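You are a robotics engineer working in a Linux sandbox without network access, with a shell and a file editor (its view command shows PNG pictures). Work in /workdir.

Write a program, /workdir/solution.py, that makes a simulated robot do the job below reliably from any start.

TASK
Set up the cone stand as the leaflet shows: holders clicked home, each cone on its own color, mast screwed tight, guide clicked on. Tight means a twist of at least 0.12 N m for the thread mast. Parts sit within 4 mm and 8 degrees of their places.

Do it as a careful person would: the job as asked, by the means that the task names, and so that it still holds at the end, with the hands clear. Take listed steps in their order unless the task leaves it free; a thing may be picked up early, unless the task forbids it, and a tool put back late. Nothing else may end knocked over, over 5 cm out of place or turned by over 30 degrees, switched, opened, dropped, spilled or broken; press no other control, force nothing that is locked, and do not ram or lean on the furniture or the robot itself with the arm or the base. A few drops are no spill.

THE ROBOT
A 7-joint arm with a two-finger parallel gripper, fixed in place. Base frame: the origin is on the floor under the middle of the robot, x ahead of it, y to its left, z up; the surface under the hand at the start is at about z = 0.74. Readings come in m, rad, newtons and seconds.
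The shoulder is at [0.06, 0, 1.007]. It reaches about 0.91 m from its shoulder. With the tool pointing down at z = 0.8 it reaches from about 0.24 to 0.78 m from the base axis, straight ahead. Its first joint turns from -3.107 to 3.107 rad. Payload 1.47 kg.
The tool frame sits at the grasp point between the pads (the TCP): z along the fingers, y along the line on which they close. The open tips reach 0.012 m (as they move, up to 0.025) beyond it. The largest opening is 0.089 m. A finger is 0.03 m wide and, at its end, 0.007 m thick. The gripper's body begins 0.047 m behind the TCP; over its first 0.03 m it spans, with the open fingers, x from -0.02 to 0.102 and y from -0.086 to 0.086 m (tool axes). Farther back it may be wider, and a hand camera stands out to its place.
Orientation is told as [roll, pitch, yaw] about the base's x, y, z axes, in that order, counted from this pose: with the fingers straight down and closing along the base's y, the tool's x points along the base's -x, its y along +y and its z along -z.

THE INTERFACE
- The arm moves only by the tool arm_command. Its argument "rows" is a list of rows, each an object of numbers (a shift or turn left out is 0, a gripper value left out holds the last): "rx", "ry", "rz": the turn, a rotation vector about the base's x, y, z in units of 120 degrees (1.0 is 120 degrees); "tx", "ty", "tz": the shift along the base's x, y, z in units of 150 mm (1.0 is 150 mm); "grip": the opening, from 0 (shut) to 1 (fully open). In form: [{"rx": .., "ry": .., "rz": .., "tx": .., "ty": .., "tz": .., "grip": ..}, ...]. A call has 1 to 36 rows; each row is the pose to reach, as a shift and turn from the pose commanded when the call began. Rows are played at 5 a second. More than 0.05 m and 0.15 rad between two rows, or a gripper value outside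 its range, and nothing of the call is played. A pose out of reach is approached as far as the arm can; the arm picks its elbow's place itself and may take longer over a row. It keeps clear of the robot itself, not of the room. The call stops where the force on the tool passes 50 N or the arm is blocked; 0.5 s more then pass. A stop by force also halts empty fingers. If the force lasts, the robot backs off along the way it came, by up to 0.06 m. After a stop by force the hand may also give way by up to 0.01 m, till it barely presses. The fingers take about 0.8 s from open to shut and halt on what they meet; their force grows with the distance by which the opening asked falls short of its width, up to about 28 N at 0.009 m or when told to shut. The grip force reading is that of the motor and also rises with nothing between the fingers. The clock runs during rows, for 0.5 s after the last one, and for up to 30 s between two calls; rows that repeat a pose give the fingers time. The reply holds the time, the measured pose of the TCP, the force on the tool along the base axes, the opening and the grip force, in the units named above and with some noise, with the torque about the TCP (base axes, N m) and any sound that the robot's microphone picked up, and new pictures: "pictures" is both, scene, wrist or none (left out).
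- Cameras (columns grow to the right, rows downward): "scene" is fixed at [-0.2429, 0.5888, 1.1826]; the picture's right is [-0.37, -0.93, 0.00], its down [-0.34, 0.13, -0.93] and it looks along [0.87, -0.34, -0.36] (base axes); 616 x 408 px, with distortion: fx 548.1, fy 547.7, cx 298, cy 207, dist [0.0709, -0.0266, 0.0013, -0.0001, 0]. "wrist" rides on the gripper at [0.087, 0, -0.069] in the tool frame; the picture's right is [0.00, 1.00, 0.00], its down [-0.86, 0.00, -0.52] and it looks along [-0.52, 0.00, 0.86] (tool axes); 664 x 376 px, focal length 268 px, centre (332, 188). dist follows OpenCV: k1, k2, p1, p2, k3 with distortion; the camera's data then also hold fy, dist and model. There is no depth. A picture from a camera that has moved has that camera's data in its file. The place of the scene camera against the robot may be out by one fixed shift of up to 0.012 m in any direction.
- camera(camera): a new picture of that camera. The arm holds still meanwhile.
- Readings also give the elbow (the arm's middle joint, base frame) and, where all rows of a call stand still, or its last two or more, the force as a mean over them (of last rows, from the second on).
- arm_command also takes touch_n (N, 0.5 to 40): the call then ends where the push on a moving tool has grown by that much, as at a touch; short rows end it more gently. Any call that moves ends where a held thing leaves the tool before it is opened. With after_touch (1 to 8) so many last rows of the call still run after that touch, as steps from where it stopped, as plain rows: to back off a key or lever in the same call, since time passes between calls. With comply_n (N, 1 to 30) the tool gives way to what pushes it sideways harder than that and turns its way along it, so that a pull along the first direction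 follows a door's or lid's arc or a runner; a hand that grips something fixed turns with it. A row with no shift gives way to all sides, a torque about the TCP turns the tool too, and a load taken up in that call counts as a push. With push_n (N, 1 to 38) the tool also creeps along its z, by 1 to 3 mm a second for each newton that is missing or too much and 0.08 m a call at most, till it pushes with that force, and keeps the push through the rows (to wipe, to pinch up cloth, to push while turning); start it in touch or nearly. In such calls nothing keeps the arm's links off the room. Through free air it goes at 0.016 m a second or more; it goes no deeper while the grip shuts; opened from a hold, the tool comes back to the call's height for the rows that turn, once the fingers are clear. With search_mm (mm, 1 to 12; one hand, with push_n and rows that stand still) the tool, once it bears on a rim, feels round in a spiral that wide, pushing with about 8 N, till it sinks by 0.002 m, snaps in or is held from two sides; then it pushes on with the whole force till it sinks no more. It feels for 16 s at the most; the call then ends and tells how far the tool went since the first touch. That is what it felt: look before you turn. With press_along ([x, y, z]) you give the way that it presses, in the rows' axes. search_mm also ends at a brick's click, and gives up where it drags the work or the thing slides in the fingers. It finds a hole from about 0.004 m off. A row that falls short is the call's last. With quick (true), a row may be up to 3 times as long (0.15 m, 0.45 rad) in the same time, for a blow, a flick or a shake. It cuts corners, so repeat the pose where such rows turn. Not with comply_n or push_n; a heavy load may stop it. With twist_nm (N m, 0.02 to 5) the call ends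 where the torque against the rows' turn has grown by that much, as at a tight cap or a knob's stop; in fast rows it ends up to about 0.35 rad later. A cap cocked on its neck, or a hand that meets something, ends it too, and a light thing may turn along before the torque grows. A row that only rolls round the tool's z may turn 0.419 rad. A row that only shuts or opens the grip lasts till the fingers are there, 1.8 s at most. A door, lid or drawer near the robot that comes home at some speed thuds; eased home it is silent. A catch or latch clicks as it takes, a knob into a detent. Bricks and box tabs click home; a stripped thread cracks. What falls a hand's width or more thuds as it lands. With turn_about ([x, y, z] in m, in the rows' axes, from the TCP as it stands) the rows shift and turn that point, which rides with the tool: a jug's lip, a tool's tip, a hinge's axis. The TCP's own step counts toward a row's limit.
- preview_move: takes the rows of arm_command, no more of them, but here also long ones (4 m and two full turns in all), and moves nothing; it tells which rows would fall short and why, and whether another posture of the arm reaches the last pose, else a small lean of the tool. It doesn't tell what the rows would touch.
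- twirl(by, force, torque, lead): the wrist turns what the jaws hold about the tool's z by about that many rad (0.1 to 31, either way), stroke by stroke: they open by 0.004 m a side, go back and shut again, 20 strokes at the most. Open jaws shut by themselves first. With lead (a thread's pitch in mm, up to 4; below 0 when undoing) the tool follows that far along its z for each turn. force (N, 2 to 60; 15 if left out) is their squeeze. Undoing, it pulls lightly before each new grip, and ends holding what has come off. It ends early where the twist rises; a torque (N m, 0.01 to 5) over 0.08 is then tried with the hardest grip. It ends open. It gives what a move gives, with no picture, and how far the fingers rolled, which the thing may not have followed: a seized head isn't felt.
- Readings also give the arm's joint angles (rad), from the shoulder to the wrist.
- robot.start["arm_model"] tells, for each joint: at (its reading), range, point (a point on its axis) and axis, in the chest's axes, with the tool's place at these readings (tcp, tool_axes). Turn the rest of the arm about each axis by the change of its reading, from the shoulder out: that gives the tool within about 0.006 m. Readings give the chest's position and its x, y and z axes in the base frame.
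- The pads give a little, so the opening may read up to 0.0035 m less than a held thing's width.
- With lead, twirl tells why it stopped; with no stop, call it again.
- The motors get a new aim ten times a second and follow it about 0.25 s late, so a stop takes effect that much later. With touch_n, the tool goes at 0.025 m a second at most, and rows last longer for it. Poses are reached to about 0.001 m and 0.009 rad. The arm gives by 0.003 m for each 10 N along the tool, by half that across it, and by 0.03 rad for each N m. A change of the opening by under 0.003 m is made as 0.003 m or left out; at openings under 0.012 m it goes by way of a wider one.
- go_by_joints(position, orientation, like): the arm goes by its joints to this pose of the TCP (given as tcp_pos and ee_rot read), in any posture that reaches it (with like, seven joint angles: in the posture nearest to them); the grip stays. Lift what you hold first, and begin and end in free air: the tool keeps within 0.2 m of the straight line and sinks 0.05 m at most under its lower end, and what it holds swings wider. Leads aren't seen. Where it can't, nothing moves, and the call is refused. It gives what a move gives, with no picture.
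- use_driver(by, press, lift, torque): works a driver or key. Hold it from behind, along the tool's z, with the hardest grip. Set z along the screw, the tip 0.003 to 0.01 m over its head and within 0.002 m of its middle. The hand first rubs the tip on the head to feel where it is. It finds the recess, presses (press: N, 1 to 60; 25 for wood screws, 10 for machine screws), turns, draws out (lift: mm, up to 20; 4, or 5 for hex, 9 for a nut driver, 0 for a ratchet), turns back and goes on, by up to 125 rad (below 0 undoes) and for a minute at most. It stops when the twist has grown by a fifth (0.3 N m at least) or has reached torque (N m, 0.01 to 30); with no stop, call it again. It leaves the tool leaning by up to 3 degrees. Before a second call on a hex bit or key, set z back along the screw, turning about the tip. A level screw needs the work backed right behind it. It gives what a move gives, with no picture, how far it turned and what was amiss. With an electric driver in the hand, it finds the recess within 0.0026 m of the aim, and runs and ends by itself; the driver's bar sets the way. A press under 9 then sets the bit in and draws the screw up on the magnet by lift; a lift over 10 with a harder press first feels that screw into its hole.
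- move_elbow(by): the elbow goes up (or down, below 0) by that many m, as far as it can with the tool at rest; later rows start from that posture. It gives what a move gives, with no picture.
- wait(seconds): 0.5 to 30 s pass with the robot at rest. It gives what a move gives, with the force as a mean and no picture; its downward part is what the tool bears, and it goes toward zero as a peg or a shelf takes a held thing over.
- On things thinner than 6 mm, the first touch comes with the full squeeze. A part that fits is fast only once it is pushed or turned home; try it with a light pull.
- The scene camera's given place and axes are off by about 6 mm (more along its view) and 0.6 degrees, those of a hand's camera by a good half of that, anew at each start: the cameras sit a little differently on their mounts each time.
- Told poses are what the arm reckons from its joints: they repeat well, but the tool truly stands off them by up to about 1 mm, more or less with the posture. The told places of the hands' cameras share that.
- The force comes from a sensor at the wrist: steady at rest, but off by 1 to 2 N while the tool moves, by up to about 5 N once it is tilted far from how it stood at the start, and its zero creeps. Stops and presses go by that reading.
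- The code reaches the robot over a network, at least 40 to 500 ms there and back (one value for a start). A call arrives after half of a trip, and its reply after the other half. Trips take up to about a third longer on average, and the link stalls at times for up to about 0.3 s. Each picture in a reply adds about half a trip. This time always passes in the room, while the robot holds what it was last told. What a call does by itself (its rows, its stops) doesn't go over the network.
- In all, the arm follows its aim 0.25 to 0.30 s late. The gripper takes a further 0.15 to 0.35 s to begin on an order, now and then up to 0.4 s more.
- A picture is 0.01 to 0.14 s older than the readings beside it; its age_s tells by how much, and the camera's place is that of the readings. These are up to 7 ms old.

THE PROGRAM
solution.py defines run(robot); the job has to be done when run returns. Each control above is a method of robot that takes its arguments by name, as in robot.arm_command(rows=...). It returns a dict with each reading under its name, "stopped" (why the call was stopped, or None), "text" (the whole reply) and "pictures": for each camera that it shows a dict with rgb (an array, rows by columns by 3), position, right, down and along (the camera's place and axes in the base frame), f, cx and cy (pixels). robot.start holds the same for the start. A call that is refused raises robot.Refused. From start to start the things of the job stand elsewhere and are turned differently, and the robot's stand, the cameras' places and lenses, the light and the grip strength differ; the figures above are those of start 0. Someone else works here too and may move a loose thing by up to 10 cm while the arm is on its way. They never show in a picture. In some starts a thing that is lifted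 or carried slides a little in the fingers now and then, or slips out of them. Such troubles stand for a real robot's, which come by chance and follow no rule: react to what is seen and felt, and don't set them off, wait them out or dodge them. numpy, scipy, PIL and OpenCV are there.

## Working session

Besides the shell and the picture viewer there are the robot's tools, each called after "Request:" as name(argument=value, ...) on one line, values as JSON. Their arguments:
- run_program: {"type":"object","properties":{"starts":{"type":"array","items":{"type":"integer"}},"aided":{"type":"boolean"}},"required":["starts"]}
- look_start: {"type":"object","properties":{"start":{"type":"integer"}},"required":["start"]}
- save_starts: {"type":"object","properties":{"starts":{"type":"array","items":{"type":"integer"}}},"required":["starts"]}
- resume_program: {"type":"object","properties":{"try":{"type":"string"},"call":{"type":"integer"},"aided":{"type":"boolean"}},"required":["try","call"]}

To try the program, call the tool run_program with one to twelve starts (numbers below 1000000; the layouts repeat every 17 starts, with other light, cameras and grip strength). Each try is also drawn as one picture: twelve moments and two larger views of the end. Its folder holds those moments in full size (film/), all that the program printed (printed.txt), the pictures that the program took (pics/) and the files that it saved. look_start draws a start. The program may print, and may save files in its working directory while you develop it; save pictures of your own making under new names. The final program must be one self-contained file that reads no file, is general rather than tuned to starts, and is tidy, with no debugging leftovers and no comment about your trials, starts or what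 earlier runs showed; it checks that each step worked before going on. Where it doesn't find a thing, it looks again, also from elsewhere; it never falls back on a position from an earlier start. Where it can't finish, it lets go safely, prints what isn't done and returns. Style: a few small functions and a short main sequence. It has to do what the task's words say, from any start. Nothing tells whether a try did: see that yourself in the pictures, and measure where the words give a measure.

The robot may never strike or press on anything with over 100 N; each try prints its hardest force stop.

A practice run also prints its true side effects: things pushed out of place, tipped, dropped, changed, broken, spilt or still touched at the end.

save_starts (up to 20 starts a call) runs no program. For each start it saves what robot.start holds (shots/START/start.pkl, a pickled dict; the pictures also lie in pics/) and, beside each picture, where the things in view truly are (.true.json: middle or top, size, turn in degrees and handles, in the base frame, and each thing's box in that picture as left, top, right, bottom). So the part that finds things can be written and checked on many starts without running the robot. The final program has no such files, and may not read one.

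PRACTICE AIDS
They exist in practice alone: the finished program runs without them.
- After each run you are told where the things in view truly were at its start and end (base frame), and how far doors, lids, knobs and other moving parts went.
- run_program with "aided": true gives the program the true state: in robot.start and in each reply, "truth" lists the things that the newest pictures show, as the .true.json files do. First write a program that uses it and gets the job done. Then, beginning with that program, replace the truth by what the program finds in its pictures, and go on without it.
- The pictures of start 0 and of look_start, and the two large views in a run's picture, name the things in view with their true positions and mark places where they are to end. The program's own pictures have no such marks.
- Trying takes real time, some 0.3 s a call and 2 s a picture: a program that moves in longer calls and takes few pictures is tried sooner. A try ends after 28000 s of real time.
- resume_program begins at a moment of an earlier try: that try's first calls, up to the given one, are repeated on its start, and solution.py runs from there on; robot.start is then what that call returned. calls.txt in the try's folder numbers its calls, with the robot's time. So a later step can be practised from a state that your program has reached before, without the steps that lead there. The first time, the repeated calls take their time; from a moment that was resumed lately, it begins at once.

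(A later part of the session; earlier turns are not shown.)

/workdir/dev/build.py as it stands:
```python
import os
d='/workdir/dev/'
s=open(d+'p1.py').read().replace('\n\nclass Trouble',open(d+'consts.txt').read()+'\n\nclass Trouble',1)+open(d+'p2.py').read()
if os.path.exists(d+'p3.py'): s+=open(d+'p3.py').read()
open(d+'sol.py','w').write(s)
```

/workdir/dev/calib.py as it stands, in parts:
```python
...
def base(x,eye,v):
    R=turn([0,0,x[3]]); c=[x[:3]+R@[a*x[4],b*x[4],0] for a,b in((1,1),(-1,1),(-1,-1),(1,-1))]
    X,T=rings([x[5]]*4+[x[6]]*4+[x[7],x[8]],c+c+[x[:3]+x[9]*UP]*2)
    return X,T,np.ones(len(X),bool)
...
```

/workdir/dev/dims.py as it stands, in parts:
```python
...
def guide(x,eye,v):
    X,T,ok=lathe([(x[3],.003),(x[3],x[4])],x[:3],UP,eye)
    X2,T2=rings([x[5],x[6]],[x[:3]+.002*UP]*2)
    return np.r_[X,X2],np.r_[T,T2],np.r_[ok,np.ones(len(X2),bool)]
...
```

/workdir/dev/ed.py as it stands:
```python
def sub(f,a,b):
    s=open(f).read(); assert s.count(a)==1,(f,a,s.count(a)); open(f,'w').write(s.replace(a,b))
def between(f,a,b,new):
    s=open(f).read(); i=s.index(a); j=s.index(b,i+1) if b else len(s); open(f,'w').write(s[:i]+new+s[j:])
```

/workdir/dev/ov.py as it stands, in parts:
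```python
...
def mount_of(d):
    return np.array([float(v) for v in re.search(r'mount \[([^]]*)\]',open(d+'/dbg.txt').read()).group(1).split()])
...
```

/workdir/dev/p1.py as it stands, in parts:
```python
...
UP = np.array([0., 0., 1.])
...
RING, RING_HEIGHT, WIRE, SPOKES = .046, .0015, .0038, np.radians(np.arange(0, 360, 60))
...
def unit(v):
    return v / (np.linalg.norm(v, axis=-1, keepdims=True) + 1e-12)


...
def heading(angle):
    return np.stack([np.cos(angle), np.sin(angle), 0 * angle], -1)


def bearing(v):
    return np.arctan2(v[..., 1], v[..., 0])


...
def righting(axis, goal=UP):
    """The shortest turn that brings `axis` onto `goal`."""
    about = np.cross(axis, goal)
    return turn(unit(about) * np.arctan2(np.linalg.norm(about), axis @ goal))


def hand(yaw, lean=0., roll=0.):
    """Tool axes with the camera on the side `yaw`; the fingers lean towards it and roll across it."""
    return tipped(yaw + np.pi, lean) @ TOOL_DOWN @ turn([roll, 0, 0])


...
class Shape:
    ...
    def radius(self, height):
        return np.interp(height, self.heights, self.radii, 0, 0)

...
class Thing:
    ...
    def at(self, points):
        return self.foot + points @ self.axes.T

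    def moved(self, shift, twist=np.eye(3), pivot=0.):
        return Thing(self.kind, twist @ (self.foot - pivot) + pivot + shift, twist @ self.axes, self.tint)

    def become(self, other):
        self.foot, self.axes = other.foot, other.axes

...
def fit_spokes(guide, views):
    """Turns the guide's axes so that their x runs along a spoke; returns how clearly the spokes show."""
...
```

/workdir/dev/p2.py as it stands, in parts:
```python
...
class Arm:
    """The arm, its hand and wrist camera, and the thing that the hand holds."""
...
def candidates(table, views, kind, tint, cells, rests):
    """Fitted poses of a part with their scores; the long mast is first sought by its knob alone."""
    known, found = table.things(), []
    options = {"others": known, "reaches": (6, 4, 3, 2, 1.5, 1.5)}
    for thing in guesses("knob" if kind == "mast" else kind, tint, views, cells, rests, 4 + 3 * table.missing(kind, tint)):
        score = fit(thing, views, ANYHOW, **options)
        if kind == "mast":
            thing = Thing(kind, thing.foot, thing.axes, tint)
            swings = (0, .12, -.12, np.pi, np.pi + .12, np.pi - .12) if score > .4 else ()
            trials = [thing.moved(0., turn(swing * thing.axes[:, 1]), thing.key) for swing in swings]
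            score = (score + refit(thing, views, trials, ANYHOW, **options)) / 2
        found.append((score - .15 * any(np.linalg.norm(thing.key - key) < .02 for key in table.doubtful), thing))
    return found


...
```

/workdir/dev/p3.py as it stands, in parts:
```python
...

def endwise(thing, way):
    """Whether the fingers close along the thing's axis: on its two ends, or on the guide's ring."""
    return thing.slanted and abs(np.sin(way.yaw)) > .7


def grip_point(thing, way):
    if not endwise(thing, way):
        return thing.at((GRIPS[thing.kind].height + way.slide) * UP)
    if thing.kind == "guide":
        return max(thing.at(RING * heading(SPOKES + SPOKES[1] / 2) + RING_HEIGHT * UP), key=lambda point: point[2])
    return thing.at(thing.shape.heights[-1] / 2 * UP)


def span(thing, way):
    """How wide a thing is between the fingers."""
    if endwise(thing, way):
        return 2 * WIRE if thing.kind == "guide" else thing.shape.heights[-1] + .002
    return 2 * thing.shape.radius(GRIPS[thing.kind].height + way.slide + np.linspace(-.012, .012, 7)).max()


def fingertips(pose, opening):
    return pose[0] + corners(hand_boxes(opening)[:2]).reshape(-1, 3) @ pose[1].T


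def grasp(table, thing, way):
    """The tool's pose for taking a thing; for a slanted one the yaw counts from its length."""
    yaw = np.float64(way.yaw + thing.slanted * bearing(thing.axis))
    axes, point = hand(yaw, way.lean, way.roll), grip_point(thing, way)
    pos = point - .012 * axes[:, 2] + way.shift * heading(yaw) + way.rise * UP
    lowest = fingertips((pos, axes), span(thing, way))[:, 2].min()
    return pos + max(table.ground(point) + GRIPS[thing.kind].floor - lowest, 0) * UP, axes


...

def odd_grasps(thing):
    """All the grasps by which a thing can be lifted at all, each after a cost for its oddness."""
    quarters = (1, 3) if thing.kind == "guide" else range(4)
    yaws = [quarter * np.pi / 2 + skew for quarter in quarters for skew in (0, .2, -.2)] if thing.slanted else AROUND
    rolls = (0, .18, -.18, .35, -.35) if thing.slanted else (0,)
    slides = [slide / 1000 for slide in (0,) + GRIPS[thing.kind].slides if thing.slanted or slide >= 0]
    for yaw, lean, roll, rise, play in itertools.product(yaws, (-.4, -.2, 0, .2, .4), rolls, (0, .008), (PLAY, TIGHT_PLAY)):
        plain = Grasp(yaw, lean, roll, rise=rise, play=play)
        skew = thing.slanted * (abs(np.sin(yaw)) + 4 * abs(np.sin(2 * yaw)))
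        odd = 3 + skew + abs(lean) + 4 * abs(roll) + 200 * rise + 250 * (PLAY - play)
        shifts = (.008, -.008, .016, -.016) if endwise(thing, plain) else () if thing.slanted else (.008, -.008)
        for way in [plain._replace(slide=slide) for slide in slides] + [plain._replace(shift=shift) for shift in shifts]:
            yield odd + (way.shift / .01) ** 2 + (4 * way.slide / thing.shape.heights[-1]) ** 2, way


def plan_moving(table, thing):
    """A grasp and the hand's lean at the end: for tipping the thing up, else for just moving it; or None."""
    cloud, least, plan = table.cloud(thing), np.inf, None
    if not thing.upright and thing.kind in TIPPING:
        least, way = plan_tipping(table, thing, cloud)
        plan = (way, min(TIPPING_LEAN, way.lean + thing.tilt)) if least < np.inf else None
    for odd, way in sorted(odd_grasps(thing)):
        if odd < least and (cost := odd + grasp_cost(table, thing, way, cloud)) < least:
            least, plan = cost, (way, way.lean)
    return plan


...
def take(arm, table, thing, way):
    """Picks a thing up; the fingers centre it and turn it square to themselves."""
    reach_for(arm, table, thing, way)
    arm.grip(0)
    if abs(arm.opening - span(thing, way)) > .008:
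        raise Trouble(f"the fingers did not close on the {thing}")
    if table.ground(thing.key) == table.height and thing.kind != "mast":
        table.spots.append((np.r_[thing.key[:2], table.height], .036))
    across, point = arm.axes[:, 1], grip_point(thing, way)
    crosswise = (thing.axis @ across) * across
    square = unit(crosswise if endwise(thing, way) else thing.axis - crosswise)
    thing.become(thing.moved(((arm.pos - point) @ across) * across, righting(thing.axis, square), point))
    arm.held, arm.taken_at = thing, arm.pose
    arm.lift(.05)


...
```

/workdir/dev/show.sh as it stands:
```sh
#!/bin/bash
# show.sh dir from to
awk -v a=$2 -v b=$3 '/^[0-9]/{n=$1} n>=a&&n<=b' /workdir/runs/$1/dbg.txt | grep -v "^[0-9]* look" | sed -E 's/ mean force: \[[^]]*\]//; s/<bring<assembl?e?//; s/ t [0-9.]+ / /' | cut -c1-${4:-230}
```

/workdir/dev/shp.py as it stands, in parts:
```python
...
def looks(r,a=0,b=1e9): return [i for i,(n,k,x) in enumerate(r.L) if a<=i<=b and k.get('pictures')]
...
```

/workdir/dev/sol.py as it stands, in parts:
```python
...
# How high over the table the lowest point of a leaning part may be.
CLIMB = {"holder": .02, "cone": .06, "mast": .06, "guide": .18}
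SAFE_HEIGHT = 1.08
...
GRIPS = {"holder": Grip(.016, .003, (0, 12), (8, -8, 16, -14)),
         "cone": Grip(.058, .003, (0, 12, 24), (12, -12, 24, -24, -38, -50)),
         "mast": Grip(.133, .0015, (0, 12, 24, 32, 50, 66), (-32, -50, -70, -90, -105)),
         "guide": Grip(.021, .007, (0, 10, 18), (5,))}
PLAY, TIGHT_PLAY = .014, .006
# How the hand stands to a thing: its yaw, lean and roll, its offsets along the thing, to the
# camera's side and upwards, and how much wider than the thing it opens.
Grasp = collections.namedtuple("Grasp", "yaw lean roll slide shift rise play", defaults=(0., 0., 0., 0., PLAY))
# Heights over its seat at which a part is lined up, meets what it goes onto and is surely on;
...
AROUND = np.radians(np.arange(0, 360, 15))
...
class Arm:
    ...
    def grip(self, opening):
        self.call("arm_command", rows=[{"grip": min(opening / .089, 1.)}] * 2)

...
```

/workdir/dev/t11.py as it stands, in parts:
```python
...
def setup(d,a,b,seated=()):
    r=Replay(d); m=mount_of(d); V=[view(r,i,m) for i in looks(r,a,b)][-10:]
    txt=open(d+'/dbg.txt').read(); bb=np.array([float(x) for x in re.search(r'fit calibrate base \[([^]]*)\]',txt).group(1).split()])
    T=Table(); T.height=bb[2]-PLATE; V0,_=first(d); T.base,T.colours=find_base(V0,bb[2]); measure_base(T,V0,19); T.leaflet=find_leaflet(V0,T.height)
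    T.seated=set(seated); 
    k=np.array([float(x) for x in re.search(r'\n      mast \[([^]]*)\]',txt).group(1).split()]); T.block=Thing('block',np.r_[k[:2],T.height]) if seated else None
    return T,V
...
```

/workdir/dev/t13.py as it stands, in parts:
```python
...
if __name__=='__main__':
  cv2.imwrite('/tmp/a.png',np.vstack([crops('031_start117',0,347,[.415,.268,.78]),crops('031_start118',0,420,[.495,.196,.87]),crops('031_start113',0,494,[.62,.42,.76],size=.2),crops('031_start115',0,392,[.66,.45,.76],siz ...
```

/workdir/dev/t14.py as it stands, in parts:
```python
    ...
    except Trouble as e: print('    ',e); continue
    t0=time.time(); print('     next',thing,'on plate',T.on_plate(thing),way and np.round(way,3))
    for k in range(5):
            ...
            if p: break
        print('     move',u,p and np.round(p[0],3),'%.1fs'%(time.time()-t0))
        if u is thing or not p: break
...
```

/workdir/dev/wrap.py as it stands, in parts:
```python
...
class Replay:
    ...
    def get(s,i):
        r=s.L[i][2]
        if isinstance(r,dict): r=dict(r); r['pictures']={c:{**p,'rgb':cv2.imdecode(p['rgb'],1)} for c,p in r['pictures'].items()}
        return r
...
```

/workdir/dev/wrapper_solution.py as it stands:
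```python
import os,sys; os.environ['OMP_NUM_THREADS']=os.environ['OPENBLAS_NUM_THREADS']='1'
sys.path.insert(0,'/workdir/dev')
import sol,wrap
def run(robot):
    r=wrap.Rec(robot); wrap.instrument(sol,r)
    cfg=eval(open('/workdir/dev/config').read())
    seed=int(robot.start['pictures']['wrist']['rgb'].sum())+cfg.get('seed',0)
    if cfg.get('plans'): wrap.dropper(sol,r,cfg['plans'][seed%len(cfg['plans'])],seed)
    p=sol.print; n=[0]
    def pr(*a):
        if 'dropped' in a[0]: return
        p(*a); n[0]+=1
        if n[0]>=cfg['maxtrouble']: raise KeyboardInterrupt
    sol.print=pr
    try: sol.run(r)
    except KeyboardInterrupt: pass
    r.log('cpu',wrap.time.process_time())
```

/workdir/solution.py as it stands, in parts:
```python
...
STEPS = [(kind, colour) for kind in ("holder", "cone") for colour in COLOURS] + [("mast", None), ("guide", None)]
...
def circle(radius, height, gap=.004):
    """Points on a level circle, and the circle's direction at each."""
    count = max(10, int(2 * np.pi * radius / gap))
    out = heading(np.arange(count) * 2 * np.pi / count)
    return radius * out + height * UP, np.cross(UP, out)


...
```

```bash
cd /workdir/dev; cat > e9.py <<'E'
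from ed import *
sub('consts.txt','"guide": .18}','"guide": .115}')
sub('p2.py','''        if kind == "mast":
            thing = Thing''','''        if kind == "guide":
            score += .3 * (fit_spokes(thing, views) - .4)
        elif kind == "mast":
            thing = Thing''')
sub('wrapper_solution.py','''    p=sol.print;''','''    if cfg.get('resume'):
        import t11,copy
        d,k=cfg['resume']; d='/workdir/runs/'+d; T,_=t11.setup(d,0,50,sol.STEPS[:k]); T.fast=set(T.seated); m=t11.mount_of(d); A=sol.Arm.__init__
        def init(s,rob): A(s,rob); s.mount[:]=m
        sol.Arm.__init__=init; T.known_ground=T.base.foot+sol.circle(.3,-.017)[0]; T.known_ground=T.known_ground[sol.np.linalg.norm(T.known_ground[:,:2],axis=1)>.36]; sol.Table=lambda:T
    p=sol.print;''')
E
python3 e9.py; python3 build.py; cp wrapper_solution.py ../solution.py; echo "{'maxtrouble':5,'resume':('031_start113',9)}" > config; ./show.sh 031_start113 455 464 150;  ./show.sh 031_start122 428 434 150; ./show.sh 031_start112 378 384 150; ./show.sh 031_start115 355 361 150; grep DROP ../runs/031_start11[69]/printed.txt
```

```text
455 feel<reach_for<take 18 {'touch_n': 5} [0.593, 0.3382, 0.7741] F [0.1, 0.8, 0.5] w 0.0308 0.0 q357 [ 0.3 -0.2  0.7] stops so far: 1
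456 grip<take 2  [0.593, 0.3382, 0.7742] F [0.5, 0.5, 0.6] w 0.018 27.7 q357 [ 0.3 -0.2  0.7] stops so far: 1
457 move<lift<take 6  [0.5925, 0.3382, 0.8242] F [0.2, 0.6, -0.2] w 0.018 28.7 q357 [ 0.3 -0.2  0.7] stops so far: 1
  DROP guide 8 20 [0.5658 0.344  0.9614]
459 travel 14  [0.4884, 0.3541, 0.9943] F [0.2, 0.7, 0.9] w 0.038 0.0 q357 [ 0.4 -0.1  0.5] heard: thud stops so far: 1
460 grip<travel 2  [0.4885, 0.3541, 0.9943] F [0.3, 0.7, 0.7] w 0.0 21.8 q357 [ 0.4 -0.1  0.5] stops so far: 1
462 rise_clear<survey 10  [0.4886, 0.3542, 1.08] F [0.2, 0.6, 0.1] w 0.0 21.7 q357 [ 0.4 -0.1  0.5] stops so far: 1
463 jump<rise_clear<survey 0  [0.4296, 0.3053, 1.0599] F [-0.8, 1.4, 1.4] w 0.0 21.7 q357 [ 0.6  0.4 -0.3] stops so far: 1
464 grip<survey 2  [0.4297, 0.3057, 1.0601] F [-0.8, 1.5, 1.4] w 0.0 21.1 q357 [ 0.6  0.4 -0.3] stops so far: 1
429 travel 9  [0.7235, 0.1142, 0.9933] F [0.0, -0.3, -0.7] w 0.0176 27.9 q357 [ 0.1 -0.  -0.1]
  DROP guide 15 21 [0.5455 0.1417 0.9608]
430 travel 14  [0.4746, 0.1405, 0.9933] F [0.0, -0.3, -0.1] w 0.0372 0.0 q357 [0.1 0.  0.1]
431 grip<travel 2  [0.4747, 0.1404, 0.9933] F [0.2, -0.1, -0.1] w 0.0 20.8 q357 [0.1 0.  0.1]
433 rise_clear<survey 10  [0.4746, 0.1401, 1.0807] F [-0.1, -0.4, -0.4] w 0.0 20.5 q357 [0.1 0.  0.1]
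434 jump<rise_clear<survey 0  [0.5144, 0.1537, 1.0599] F [0.0, -0.6, -0.1] w 0.0 20.1 q357 [ 0.6  0.4 -0.3]
379 travel 9  [0.8046, 0.1542, 1.0195] F [-0.4, 0.4, -0.4] w 0.0212 28.1 q357 [ 0.5 -0.3  0.1]
  DROP mast 15 22 [0.6185 0.2861 0.876 ]
380 travel 14  [0.5906, 0.2927, 0.9991] F [-0.4, 0.6, 0.3] w 0.0412 0.1 q357 [ 0.7 -0.2  0.1] heard: thud
381 grip<travel 2  [0.5906, 0.2928, 0.9992] F [-0.5, 0.5, 0.3] w 0.0 14.8 q357 [ 0.7 -0.2  0.1]
383 rise_clear<survey 10  [0.5911, 0.2927, 1.0801] F [-0.6, 0.4, 0.2] w 0.0 14.8 q357 [ 0.7 -0.   0. ]
384 jump<rise_clear<survey 0  [0.4802, 0.2317, 1.0602] F [-0.4, 0.5, 0.2] w 0.0 14.6 q357 [ 0.5  0.4 -0.3]
356 travel 7  [0.8023, 0.2587, 1.0193] F [-1.0, 0.2, -0.3] w 0.0216 28.0 q357 [ 0.4 -0.4  0.3]
  DROP mast 13 23 [0.6006 0.3506 0.8761]
357 travel 14  [0.527, 0.3588, 1.0194] F [-0.7, 0.4, 0.1] w 0.0416 0.1 q357 [ 0.8  0.1 -0.1] heard: thud
358 grip<travel 2  [0.5271, 0.3588, 1.0195] F [-0.6, 0.4, 0.4] w 0.0 21.5 q357 [ 0.8  0.1 -0.1]
360 rise_clear<survey 9  [0.5271, 0.3589, 1.0797] F [-0.8, -0.1, 0.2] w 0.0 21.5 q357 [ 0.8  0.1 -0.2]
361 jump<rise_clear<survey 0  [0.4406, 0.2922, 1.0593] F [-1.2, 0.6, 0.2] w 0.0 22.4 q357 [ 0.5  0.4 -0.3]
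../runs/031_start116/printed.txt:[294] DROP mast 13/19
../runs/031_start119/printed.txt:[305] DROP mast 21/22
```

Request:
resume_program(try="031_start113", call=461)

```text
start 113: the program crashed; ended at 1192 s after 0 calls; force stops 0; side effects: none; picture: runs/033_start113/film.png
truly, at the start (base frame, m): cone stand base middle [0.344, 0.343, 0.765], turned -49.0 degrees; yellow serger cone middle [0.425, 0.191, 0.787], turned -133.0 degrees; green serger cone middle [0.748, 0.3, 0.787], turned 114.0 degrees; red serger cone middle [0.172, 0.552, 0.787], turned 99.0 degrees; blue serger cone middle [0.521, 0.407, 0.787], turned 142.0 degrees; thread mast middle [0.578, 0.161, 0.835], turned -112.0 degrees; thread guide middle [0.589, 0.338, 0.754], turned -136.0 degrees; cone holder middle [0.208, 0.265, 0.755], turned -150.0 degrees; cone holder middle [0.329, 0.616, 0.755], turned -35.0 degrees; cone holder middle [0.252, 0.501, 0.755], turned 135.0 degrees; cone holder middle [0.358, 0.152, 0.755], turned 3.0 degrees; mast block middle [0.578, 0.161, 0.76], turned -22.0 degrees; thumb nut middle [0.594, -0.028, 0.747], turned -135.0 degrees; satin ribbon roll middle [0.665, 0.043, 0.752], turned -135.0 degrees; white reel flange middle [0.672, -0.078, 0.751], turned -135.0 degrees; blue reel flange middle [0.785, 0.036, 0.748], turned -135.0 degrees
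truly, at the end (base frame, m): cone stand base middle [0.342, 0.342, 0.765], turned -48.0 degrees; yellow serger cone middle [0.269, 0.346, 0.804], turned -102.0 degrees; green serger cone middle [0.347, 0.415, 0.804], turned 144.0 degrees; red serger cone middle [0.416, 0.338, 0.804], turned 68.0 degrees; blue serger cone middle [0.337, 0.268, 0.804], turned 142.0 degrees; thread mast middle [0.342, 0.342, 0.847], turned -17.0 degrees; thread guide middle [0.606, 0.407, 0.756], turned 92.0 degrees; leaflet middle [0.601, 0.599, 0.873], turned -54.0 degrees; mast block middle [0.578, 0.161, 0.76], turned -22.0 degrees; satin ribbon roll middle [0.665, 0.043, 0.752], turned -135.0 degrees
Traceback (most recent call last):
  File "solution.py", line 7, in run
    seed=int(robot.start['pictures']['wrist']['rgb'].sum())+cfg.get('seed',0)
             ~~~~~~~~~~~~~~~~~~~~~~~^^^^^^^^^
KeyError: 'wrist'
```

```bash
cd /workdir/dev; sed -i "s/seed=int(robot.start\['pictures'\]\['wrist'\]\['rgb'\].sum())+cfg.get('seed',0)/seed=sum(int(p['rgb'].sum()) for p in robot.start['pictures'].values())+cfg.get('seed',0)/" wrapper_solution.py; cp wrapper_solution.py ../solution.py; cat ../solution.py config
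```

```text
import os,sys; os.environ['OMP_NUM_THREADS']=os.environ['OPENBLAS_NUM_THREADS']='1'
sys.path.insert(0,'/workdir/dev')
import sol,wrap
def run(robot):
    r=wrap.Rec(robot); wrap.instrument(sol,r)
    cfg=eval(open('/workdir/dev/config').read())
    seed=sum(int(p['rgb'].sum()) for p in robot.start['pictures'].values())+cfg.get('seed',0)
    if cfg.get('plans'): wrap.dropper(sol,r,cfg['plans'][seed%len(cfg['plans'])],seed)
    if cfg.get('resume'):
        import t11,copy
        d,k=cfg['resume']; d='/workdir/runs/'+d; T,_=t11.setup(d,0,50,sol.STEPS[:k]); T.fast=set(T.seated); m=t11.mount_of(d); A=sol.Arm.__init__
        def init(s,rob): A(s,rob); s.mount[:]=m
        sol.Arm.__init__=init; T.known_ground=T.base.foot+sol.circle(.3,-.017)[0]; T.known_ground=T.known_ground[sol.np.linalg.norm(T.known_ground[:,:2],axis=1)>.36]; sol.Table=lambda:T
    p=sol.print; n=[0]
    def pr(*a):
        if 'dropped' in a[0]: return
        p(*a); n[0]+=1
        if n[0]>=cfg['maxtrouble']: raise KeyboardInterrupt
    sol.print=pr
    try: sol.run(r)
    except KeyboardInterrupt: pass
    r.log('cpu',wrap.time.process_time())
{'maxtrouble':5,'resume':('031_start113',9)}
```

Request:
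resume_program(try="031_start113", call=461)

```text
start 113: the program ran to its end; ended at 1574 s after 207 calls; force stops 0; side effects: stand guide is still touched; picture: runs/034_start113/film.png
truly, at the start (base frame, m): cone stand base middle [0.344, 0.343, 0.765], turned -49.0 degrees; yellow serger cone middle [0.425, 0.191, 0.787], turned -133.0 degrees; green serger cone middle [0.748, 0.3, 0.787], turned 114.0 degrees; red serger cone middle [0.172, 0.552, 0.787], turned 99.0 degrees; blue serger cone middle [0.521, 0.407, 0.787], turned 142.0 degrees; thread mast middle [0.578, 0.161, 0.835], turned -112.0 degrees; thread guide middle [0.589, 0.338, 0.754], turned -136.0 degrees; cone holder middle [0.208, 0.265, 0.755], turned -150.0 degrees; cone holder middle [0.329, 0.616, 0.755], turned -35.0 degrees; cone holder middle [0.252, 0.501, 0.755], turned 135.0 degrees; cone holder middle [0.358, 0.152, 0.755], turned 3.0 degrees; mast block middle [0.578, 0.161, 0.76], turned -22.0 degrees; thumb nut middle [0.594, -0.028, 0.747], turned -135.0 degrees; satin ribbon roll middle [0.665, 0.043, 0.752], turned -135.0 degrees; white reel flange middle [0.672, -0.078, 0.751], turned -135.0 degrees; blue reel flange middle [0.785, 0.036, 0.748], turned -135.0 degrees
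truly, at the end (base frame, m): cone stand base middle [0.342, 0.342, 0.765], turned -48.0 degrees; yellow serger cone middle [0.269, 0.346, 0.804], turned -102.0 degrees; green serger cone middle [0.347, 0.415, 0.804], turned 144.0 degrees; red serger cone middle [0.416, 0.338, 0.804], turned 68.0 degrees; blue serger cone middle [0.337, 0.268, 0.804], turned 142.0 degrees; thread mast middle [0.342, 0.342, 0.847], turned -17.0 degrees; thread guide middle [0.601, 0.41, 0.756], turned 104.0 degrees; leaflet middle [0.603, 0.6, 0.873], turned -53.0 degrees; mast block middle [0.578, 0.161, 0.76], turned -22.0 degrees; satin ribbon roll middle [0.665, 0.043, 0.752], turned -135.0 degrees; blue reel flange middle [0.785, 0.036, 0.748], turned -135.0 degrees; thumb nut middle [0.594, -0.028, 0.747], turned -135.0 degrees
[41] Looking again: the hand touched something on its way to the guide.
[84] Looking again: the guide is no longer in the hand.
[125] Looking again: the hand touched something on its way to the guide.
[166] Looking again: the hand touched something on its way to the guide.
[207] Looking again: the hand touched something on its way to the guide.
```

```bash
cd /workdir/dev; ./show.sh 034_start113 33 42 220; echo; ./show.sh 034_start113 74 85 220; echo; ./show.sh 034_start113 118 126 220; python3 - <<'E'
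from shp import *
r=Replay('/workdir/runs/034_start113'); ims=[]
for b in 41,84,125,166:
    i=looks(r,0,b)[-1]; im=np.ascontiguousarray(r.get(i)['pictures']['wrist']['rgb'][...,::-1]); cv2.putText(im,str(i),(5,15),0,.5,(0,0,255),1); ims.append(im)
cv2.imwrite('/tmp/a.png',np.vstack([np.hstack(ims[:2]),np.hstack(ims[2:])]))
E
```

```text
33 travel<survey 13  [0.1292, 0.3537, 1.0599] F [-0.6, 0.5, 0.8] w 0.0 21.4 q357 [ 0.5  0.5 -0.4] stops so far: 1
    fit measure_base base [0.3426 0.3427 0.7578] d [-2.5 -0.6  0. ] turn 0.0 tilt 0.0 q 0.90
    fit sits mast [0.3428 0.3422 0.7573] d [ 0.2 -0.4 -1. ] turn 0.2 tilt 0.2 q 0.76
    fit sits yellow cone [0.2689 0.3467 0.7577] d [-0.3 -0.2 -0.1] turn 0.1 tilt 0.1 q 0.76
    fit sits green cone [0.3479 0.416  0.7577] d [ 1.  -0.1 -0.1] turn 0.2 tilt 0.2 q 0.85
    fit sits red cone [0.4161 0.339  0.7578] d [0.  0.6 0. ] turn 0.6 tilt 0.6 q 0.81
    fit sits blue cone [0.338  0.269  0.7573] d [-0.2 -0.2 -0.5] turn 0.2 tilt 0.2 q 0.85
  SURVEY None cpu 4 mount [-0.0034  0.0047 -0.0042  0.0016  0.0008  0.002 ] [('cone', 'blue'), ('cone', 'green'), ('cone', 'red'), ('cone', 'yellow'), ('holder', 'blue'), ('holder', 'green'), ('holder', 'red'), ('holder'
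      guide [0.609 0.407 0.752] 147
35 grip<reach_for<take<turn_over<assemble 2  [0.1292, 0.3537, 1.0599] F [-0.5, 0.4, 0.8] w 0.022 0.1 q357 [ 0.5  0.5 -0.4] stops so far: 1
37 travel<reach_for<take<turn_over<assemble 27  [0.6351, 0.3836, 1.0594] F [0.1, 0.5, 1.0] w 0.022 0.0 q357 [ 0.8 -0.7 -1. ] stops so far: 1
38 travel<reach_for<take<turn_over<assemble 10  [0.6412, 0.3875, 0.8856] F [0.1, 0.4, 1.1] w 0.022 0.0 q357 [ 0.8 -0.7 -0.9] stops so far: 1
    fit spot_it guide [0.5992 0.4046 0.7666] d [ 0.2 -0.3 -1.9] turn 1.5 tilt 148.6 q 0.71
40 move<reach_for<take<turn_over<assemble 4  [0.6406, 0.3843, 0.8681] F [0.1, 0.9, 0.8] w 0.022 0.1 q357 [ 0.8 -0.7 -0.8] stops so far: 1
41 feel<reach_for<take<turn_over<assemble 17 {'touch_n': 5} [0.6412, 0.3847, 0.8132] F [-0.3, 0.6, 0.8] w 0.022 0.0 q357 [ 0.7 -0.8 -0.8] stops so far: 1 stopped in row 17: TOUCH
  PRINT Looking again: the hand touched something on its way to the guide.

74 travel<survey 13  [0.1278, 0.3536, 1.0602] F [-0.7, 0.5, 1.4] w 0.0 22.5 q357 [ 0.5  0.5 -0.4] stops so far: 1
    fit measure_base base [0.3426 0.3425 0.7578] d [ 0.1 -0.1  0. ] turn 0.0 tilt 0.0 q 0.90
    fit sits mast [0.3434 0.3415 0.7573] d [ 0.7 -1.  -1. ] turn 0.5 tilt 0.5 q 0.76
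    fit sits yellow cone [0.2698 0.3469 0.7576] d [ 0.5  0.  -0.2] turn 0.5 tilt 0.5 q 0.78
    fit sits green cone [0.348  0.4158 0.7576] d [ 1.1 -0.2 -0.2] turn 0.2 tilt 0.2 q 0.84
    fit sits red cone [0.4161 0.3384 0.7578] d [0.1 0.2 0. ] turn 0.3 tilt 0.3 q 0.82
    fit sits blue cone [0.3382 0.269  0.7572] d [-0.1 -0.1 -0.6] turn 0.3 tilt 0.3 q 0.84
  SURVEY None cpu 2 mount [-0.0034  0.0047 -0.0042  0.0016  0.0008  0.002 ] [('cone', 'blue'), ('cone', 'green'), ('cone', 'red'), ('cone', 'yellow'), ('holder', 'blue'), ('holder', 'green'), ('holder', 'red'), ('holder'
      guide [0.609 0.408 0.752] 147
76 grip<reach_for<take<turn_over<assemble 2  [0.1278, 0.3536, 1.0601] F [-0.6, 0.5, 1.3] w 0.022 0.0 q357 [ 0.5  0.5 -0.4] stops so far: 1
78 travel<reach_for<take<turn_over<assemble 27  [0.6142, 0.3962, 1.0604] F [0.2, 0.9, 1.2] w 0.022 0.0 q357 [ 0.1 -0.2 -1.1] stops so far: 1
79 travel<reach_for<take<turn_over<assemble 11  [0.6384, 0.3853, 0.8848] F [0.1, 0.9, 1.1] w 0.022 0.0 q357 [ 0.1 -0.3 -1. ] stops so far: 1
    fit spot_it guide [0.5993 0.4056 0.7674] d [ 0.4  0.3 -1.1] turn 1.1 tilt 148.1 q 0.72
81 move<reach_for<take<turn_over<assemble 4  [0.6382, 0.3863, 0.8694] F [0.2, 1.0, 1.2] w 0.022 0.1 q357 [ 0.1 -0.3 -0.9] stops so far: 1
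82 feel<reach_for<take<turn_over<assemble 18 {'touch_n': 5} [0.6382, 0.3857, 0.8101] F [-1.1, 0.0, 3.5] w 0.022 0.1 q357 [ 0.  -0.3 -0.9] stops so far: 1
83 grip<take<turn_over<assemble 2  [0.6383, 0.3863, 0.8091] F [0.2, 0.9, 1.4] w 0.004 25.5 q357 [ 0.  -0.3 -0.9] stops so far: 1
84 move<lift<take<turn_over<assemble 6  [0.6378, 0.3868, 0.8504] F [0.2, 1.0, 1.7] w 0.0 23.1 q357 [ 0.1 -0.3 -0.9] stops so far: 1 stopped in row 4: the held thing left the tool; the commanded pose is now the measured o
  PRINT Looking again: the guide is no longer in the hand.

    fit measure_base base [0.3426 0.3424 0.7578] d [-0.1 -0.1  0. ] turn 0.0 tilt 0.0 q 0.90
    fit sits mast [0.3431 0.342  0.7573] d [ 0.5 -0.4 -1. ] turn 0.3 tilt 0.3 q 0.74
    fit sits yellow cone [0.269  0.3467 0.7573] d [-0.2 -0.1 -0.5] turn 0.1 tilt 0.1 q 0.75
    fit sits green cone [0.348  0.4157 0.7576] d [ 1.1 -0.1 -0.2] turn 0.2 tilt 0.2 q 0.85
    fit sits red cone [0.416  0.3385 0.7579] d [0.  0.4 0.1] turn 0.4 tilt 0.4 q 0.85
    fit sits blue cone [0.3381 0.2689 0.7571] d [-0.2 -0.1 -0.7] turn 0.3 tilt 0.3 q 0.84
  SURVEY None cpu 4 mount [-0.0034  0.0047 -0.0042  0.0016  0.0008  0.002 ] [('cone', 'blue'), ('cone', 'green'), ('cone', 'red'), ('cone', 'yellow'), ('holder', 'blue'), ('holder', 'green'), ('holder', 'red'), ('holder'
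      guide [0.607 0.406 0.751] 147
119 grip<reach_for<take<turn_over<assemble 2  [0.0747, 0.3598, 1.0604] F [-0.5, 0.7, 1.0] w 0.022 0.0 q357 [ 0.5  0.5 -0.5] stops so far: 1
121 travel<reach_for<take<turn_over<assemble 27  [0.5793, 0.4477, 1.0605] F [0.1, 0.7, 0.7] w 0.022 0.0 q357 [ 0.3 -0.1  1.3] stops so far: 1
122 travel<reach_for<take<turn_over<assemble 11  [0.6059, 0.4382, 0.8859] F [-0.1, 0.7, 0.5] w 0.022 0.1 q357 [ 0.3 -0.2  1.3] stops so far: 1
    fit spot_it guide [0.6006 0.3975 0.7673] d [ 0.1  0.2 -1.1] turn 1.6 tilt 148.5 q 0.72
124 move<reach_for<take<turn_over<assemble 4  [0.6043, 0.4387, 0.8683] F [0.1, 0.4, 0.5] w 0.022 0.1 q357 [ 0.3 -0.2  1.4] stops so far: 1
125 feel<reach_for<take<turn_over<assemble 17 {'touch_n': 5} [0.6049, 0.44, 0.816] F [0.0, 0.4, 0.7] w 0.022 0.0 q357 [ 0.2 -0.2  1.4] stops so far: 1 stopped in row 17: TOUCH
  PRINT Looking again: the hand touched something on its way to the guide.
```

View /tmp/a.png

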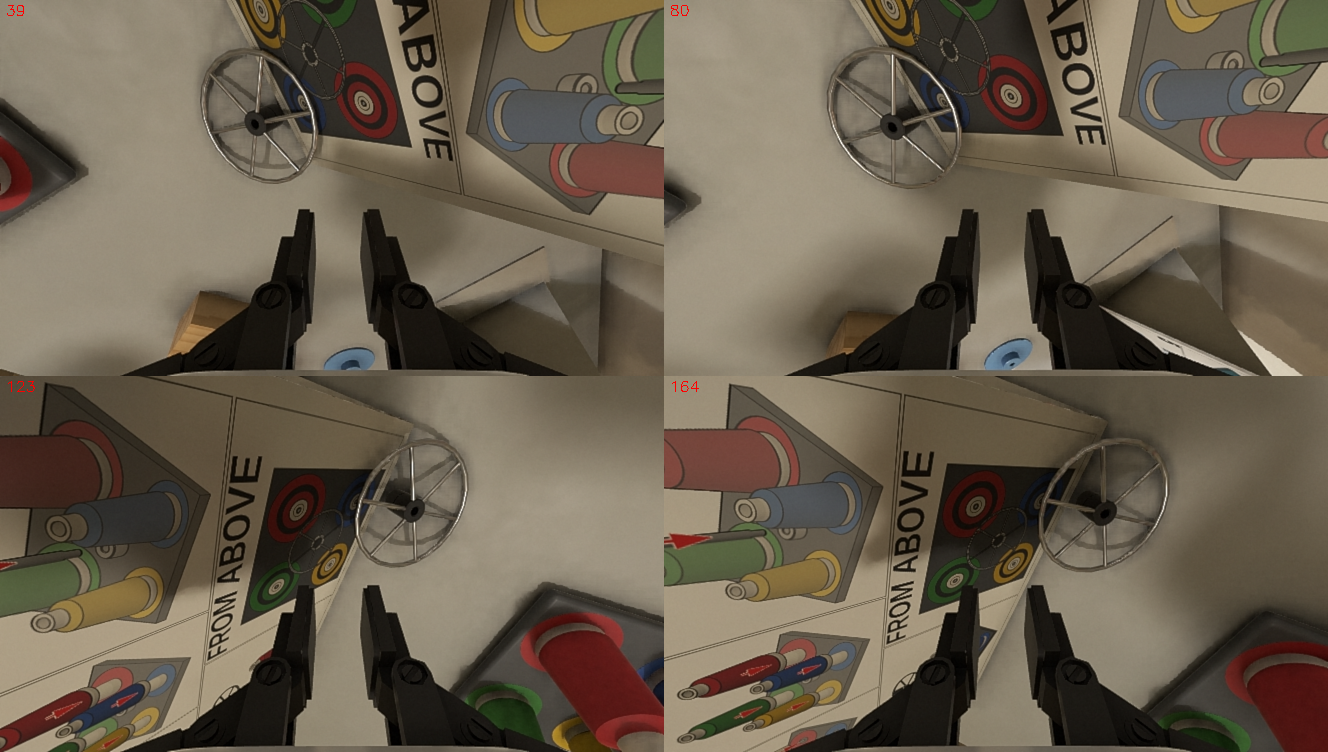

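```bash
cd /workdir/dev; cat > e10.py <<'E'
from ed import *
sub('consts.txt','''# camera's side and upwards, and how much wider than the thing it opens.
Grasp = collections.namedtuple("Grasp", "yaw lean roll slide shift rise play", defaults=(0., 0., 0., 0., PLAY))''',
'''# camera's side and upwards, how much wider than the thing it opens, and where it takes a ring.
Grasp = collections.namedtuple("Grasp", "yaw lean roll slide shift rise play gap", defaults=(0., 0., 0., 0., PLAY, None))
ODD_LEANS, ODD_ROLLS = (-.4, -.2, 0, .2, .4), (0, .18, -.18, .35, -.35)''')
between('p3.py','def endwise(','def fingertips(','''def endwise(thing, way):
    """Whether the fingers close along the thing's axis: on its two ends, or on the guide's ring."""
    return thing.slanted and abs(np.sin(way.yaw)) > .7


def grip_point(thing, way):
    if way.gap is not None:
        return thing.at(RING * heading(way.gap) + RING_HEIGHT * UP)
    return thing.at((thing.shape.heights[-1] / 2 if endwise(thing, way) else GRIPS[thing.kind].height + way.slide) * UP)


def span(thing, way):
    """How wide a thing is between the fingers."""
    if endwise(thing, way):
        return thing.shape.heights[-1] + .002 if way.gap is None else 2 * WIRE
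    return 2 * thing.shape.radius(GRIPS[thing.kind].height + way.slide + np.linspace(-.012, .012, 7)).max()


''')
sub('p3.py','''    """The tool's pose for taking a thing; for a slanted one the yaw counts from its length."""
    yaw = np.float64(way.yaw + thing.slanted * bearing(thing.axis))
    axes, point = hand(yaw, way.lean, way.roll), grip_point(thing, way)
''','''    """The tool's pose for taking a thing; for a slanted one the yaw counts from its foot to the grip."""
    point = grip_point(thing, way)
    yaw = np.float64(way.yaw + thing.slanted * bearing(point - thing.foot))
    axes = hand(yaw, way.lean, way.roll)
''')
between('p3.py','def odd_grasps(','def plan_moving(','''def odd_grasps(thing):
    """All the grasps by which a thing can be lifted at all, each after a cost for its oddness."""
    yaws = [quarter * np.pi / 2 + skew for quarter in range(4) for skew in (0, .2, -.2)] if thing.slanted else AROUND
    rolls = ODD_ROLLS if thing.slanted else (0,)
    slides = [slide / 1000 for slide in (0,) + GRIPS[thing.kind].slides if thing.slanted or slide >= 0]
    for yaw, lean, roll, rise, play in itertools.product(yaws, ODD_LEANS, rolls, (0, .008), (PLAY, TIGHT_PLAY)):
        plain = Grasp(yaw, lean, roll, rise=rise, play=play)
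        skew = thing.slanted * (abs(np.sin(yaw)) + 4 * abs(np.sin(2 * yaw)))
        odd = 3 + skew + abs(lean) + 4 * abs(roll) + 200 * rise + 250 * (PLAY - play)
        shifts = (.008, -.008, .016, -.016) if endwise(thing, plain) else () if thing.slanted else (.008, -.008)
        for way in [plain._replace(slide=slide) for slide in slides] + [plain._replace(shift=shift) for shift in shifts]:
            yield odd + (way.shift / .01) ** 2 + (4 * way.slide / thing.shape.heights[-1]) ** 2, way


def ring_grasps(guide):
    """The same for the ring of a slanted guide, between two spokes; best are fingers that point at the hub."""
    for gap, yaw, lean, roll in itertools.product(SPOKES + SPOKES[1] / 2, (np.pi / 2, -np.pi / 2), ODD_LEANS, ODD_ROLLS):
        out = guide.axes @ heading(gap)
        fingers = hand(bearing(out) + yaw, lean, roll)[:, 2]
        odd = 6 + 4 * fingers @ out + 8 * abs(fingers @ np.cross(guide.axis, out))
        yield odd, Grasp(yaw, lean, roll, play=TIGHT_PLAY, gap=gap)


''')
sub('p3.py','''    for odd, way in sorted(odd_grasps(thing)):''','''    for odd, way in sorted((ring_grasps if thing.slanted and thing.kind == "guide" else odd_grasps)(thing)):''')
sub('p3.py','''    crosswise = (thing.axis @ across) * across
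''','''    if way.gap is not None:
        thing.become(thing.moved(0., righting(unit(thing.foot - point), arm.axes[:, 2]), point))
    crosswise = (thing.axis @ across) * across
''')
sub('p3.py','''    """Picks a thing up; the fingers centre it and turn it square to themselves."""''','''    """Picks a thing up; the fingers centre it and turn it square to themselves, and a ring hangs down."""''')
sub('t14.py',"p and np.round(p[0],3)","p and p[0]")
sub('t14.py',"way and np.round(way,3)","way")
E
python3 e10.py; python3 build.py; python3 t14.py 113 122 | cut -c1-200
```

```text
113 494
    2s guide 0.79 [0.609 0.408 0.751] 147 | 0.36 [ 0.674 -0.081  0.759] 4 | 0.31 [-0.105  0.165  0.758] 2
     next guide on plate False ()
     move guide Grasp(yaw=1.5707963267948966, lean=0.4, roll=0.35, slide=0.0, shift=0.0, rise=0.0, play=0.006, gap=np.float64(4.71238898038469)) 0.0s
113 528
    2s guide 0.82 [0.609 0.408 0.751] 148 | 0.43 [ 0.675 -0.08   0.759] 4 | 0.23 [0.783 0.033 0.759] 4
     next guide on plate False ()
     move guide Grasp(yaw=1.5707963267948966, lean=0.4, roll=0.35, slide=0.0, shift=0.0, rise=0.0, play=0.006, gap=np.float64(4.71238898038469)) 0.0s
122 465
    2s guide 0.80 [0.624 0.137 0.75 ] 148 | 0.41 [ 0.85  -0.259  0.755] 5 | 0.17 [ 0.848 -0.137  0.751] 146
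     next guide on plate True ()
     move guide Grasp(yaw=-1.5707963267948966, lean=-0.2, roll=-0.35, slide=0.0, shift=0.0, rise=0.0, play=0.006, gap=np.float64(3.665191429188092)) 0.0s
```

Request:
resume_program(try="031_start113", call=461)

```text
start 113: the program ran to its end; ended at 1474 s after 151 calls; force stops 0; side effects: none; picture: runs/035_start113/film.png
truly, at the start (base frame, m): cone stand base middle [0.344, 0.343, 0.765], turned -49.0 degrees; yellow serger cone middle [0.425, 0.191, 0.787], turned -133.0 degrees; green serger cone middle [0.748, 0.3, 0.787], turned 114.0 degrees; red serger cone middle [0.172, 0.552, 0.787], turned 99.0 degrees; blue serger cone middle [0.521, 0.407, 0.787], turned 142.0 degrees; thread mast middle [0.578, 0.161, 0.835], turned -112.0 degrees; thread guide middle [0.589, 0.338, 0.754], turned -136.0 degrees; cone holder middle [0.208, 0.265, 0.755], turned -150.0 degrees; cone holder middle [0.329, 0.616, 0.755], turned -35.0 degrees; cone holder middle [0.252, 0.501, 0.755], turned 135.0 degrees; cone holder middle [0.358, 0.152, 0.755], turned 3.0 degrees; mast block middle [0.578, 0.161, 0.76], turned -22.0 degrees; thumb nut middle [0.594, -0.028, 0.747], turned -135.0 degrees; satin ribbon roll middle [0.665, 0.043, 0.752], turned -135.0 degrees; white reel flange middle [0.672, -0.078, 0.751], turned -135.0 degrees; blue reel flange middle [0.785, 0.036, 0.748], turned -135.0 degrees
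truly, at the end (base frame, m): cone stand base middle [0.342, 0.342, 0.765], turned -48.0 degrees; yellow serger cone middle [0.269, 0.346, 0.804], turned -102.0 degrees; green serger cone middle [0.347, 0.415, 0.804], turned 144.0 degrees; red serger cone middle [0.416, 0.338, 0.804], turned 68.0 degrees; blue serger cone middle [0.337, 0.268, 0.804], turned 142.0 degrees; thread mast middle [0.342, 0.342, 0.847], turned -17.0 degrees; thread guide middle [0.342, 0.342, 0.936], turned -41.0 degrees
[43] Looking again: the guide is no longer in the hand.
[151] The cone stand is set up.
```

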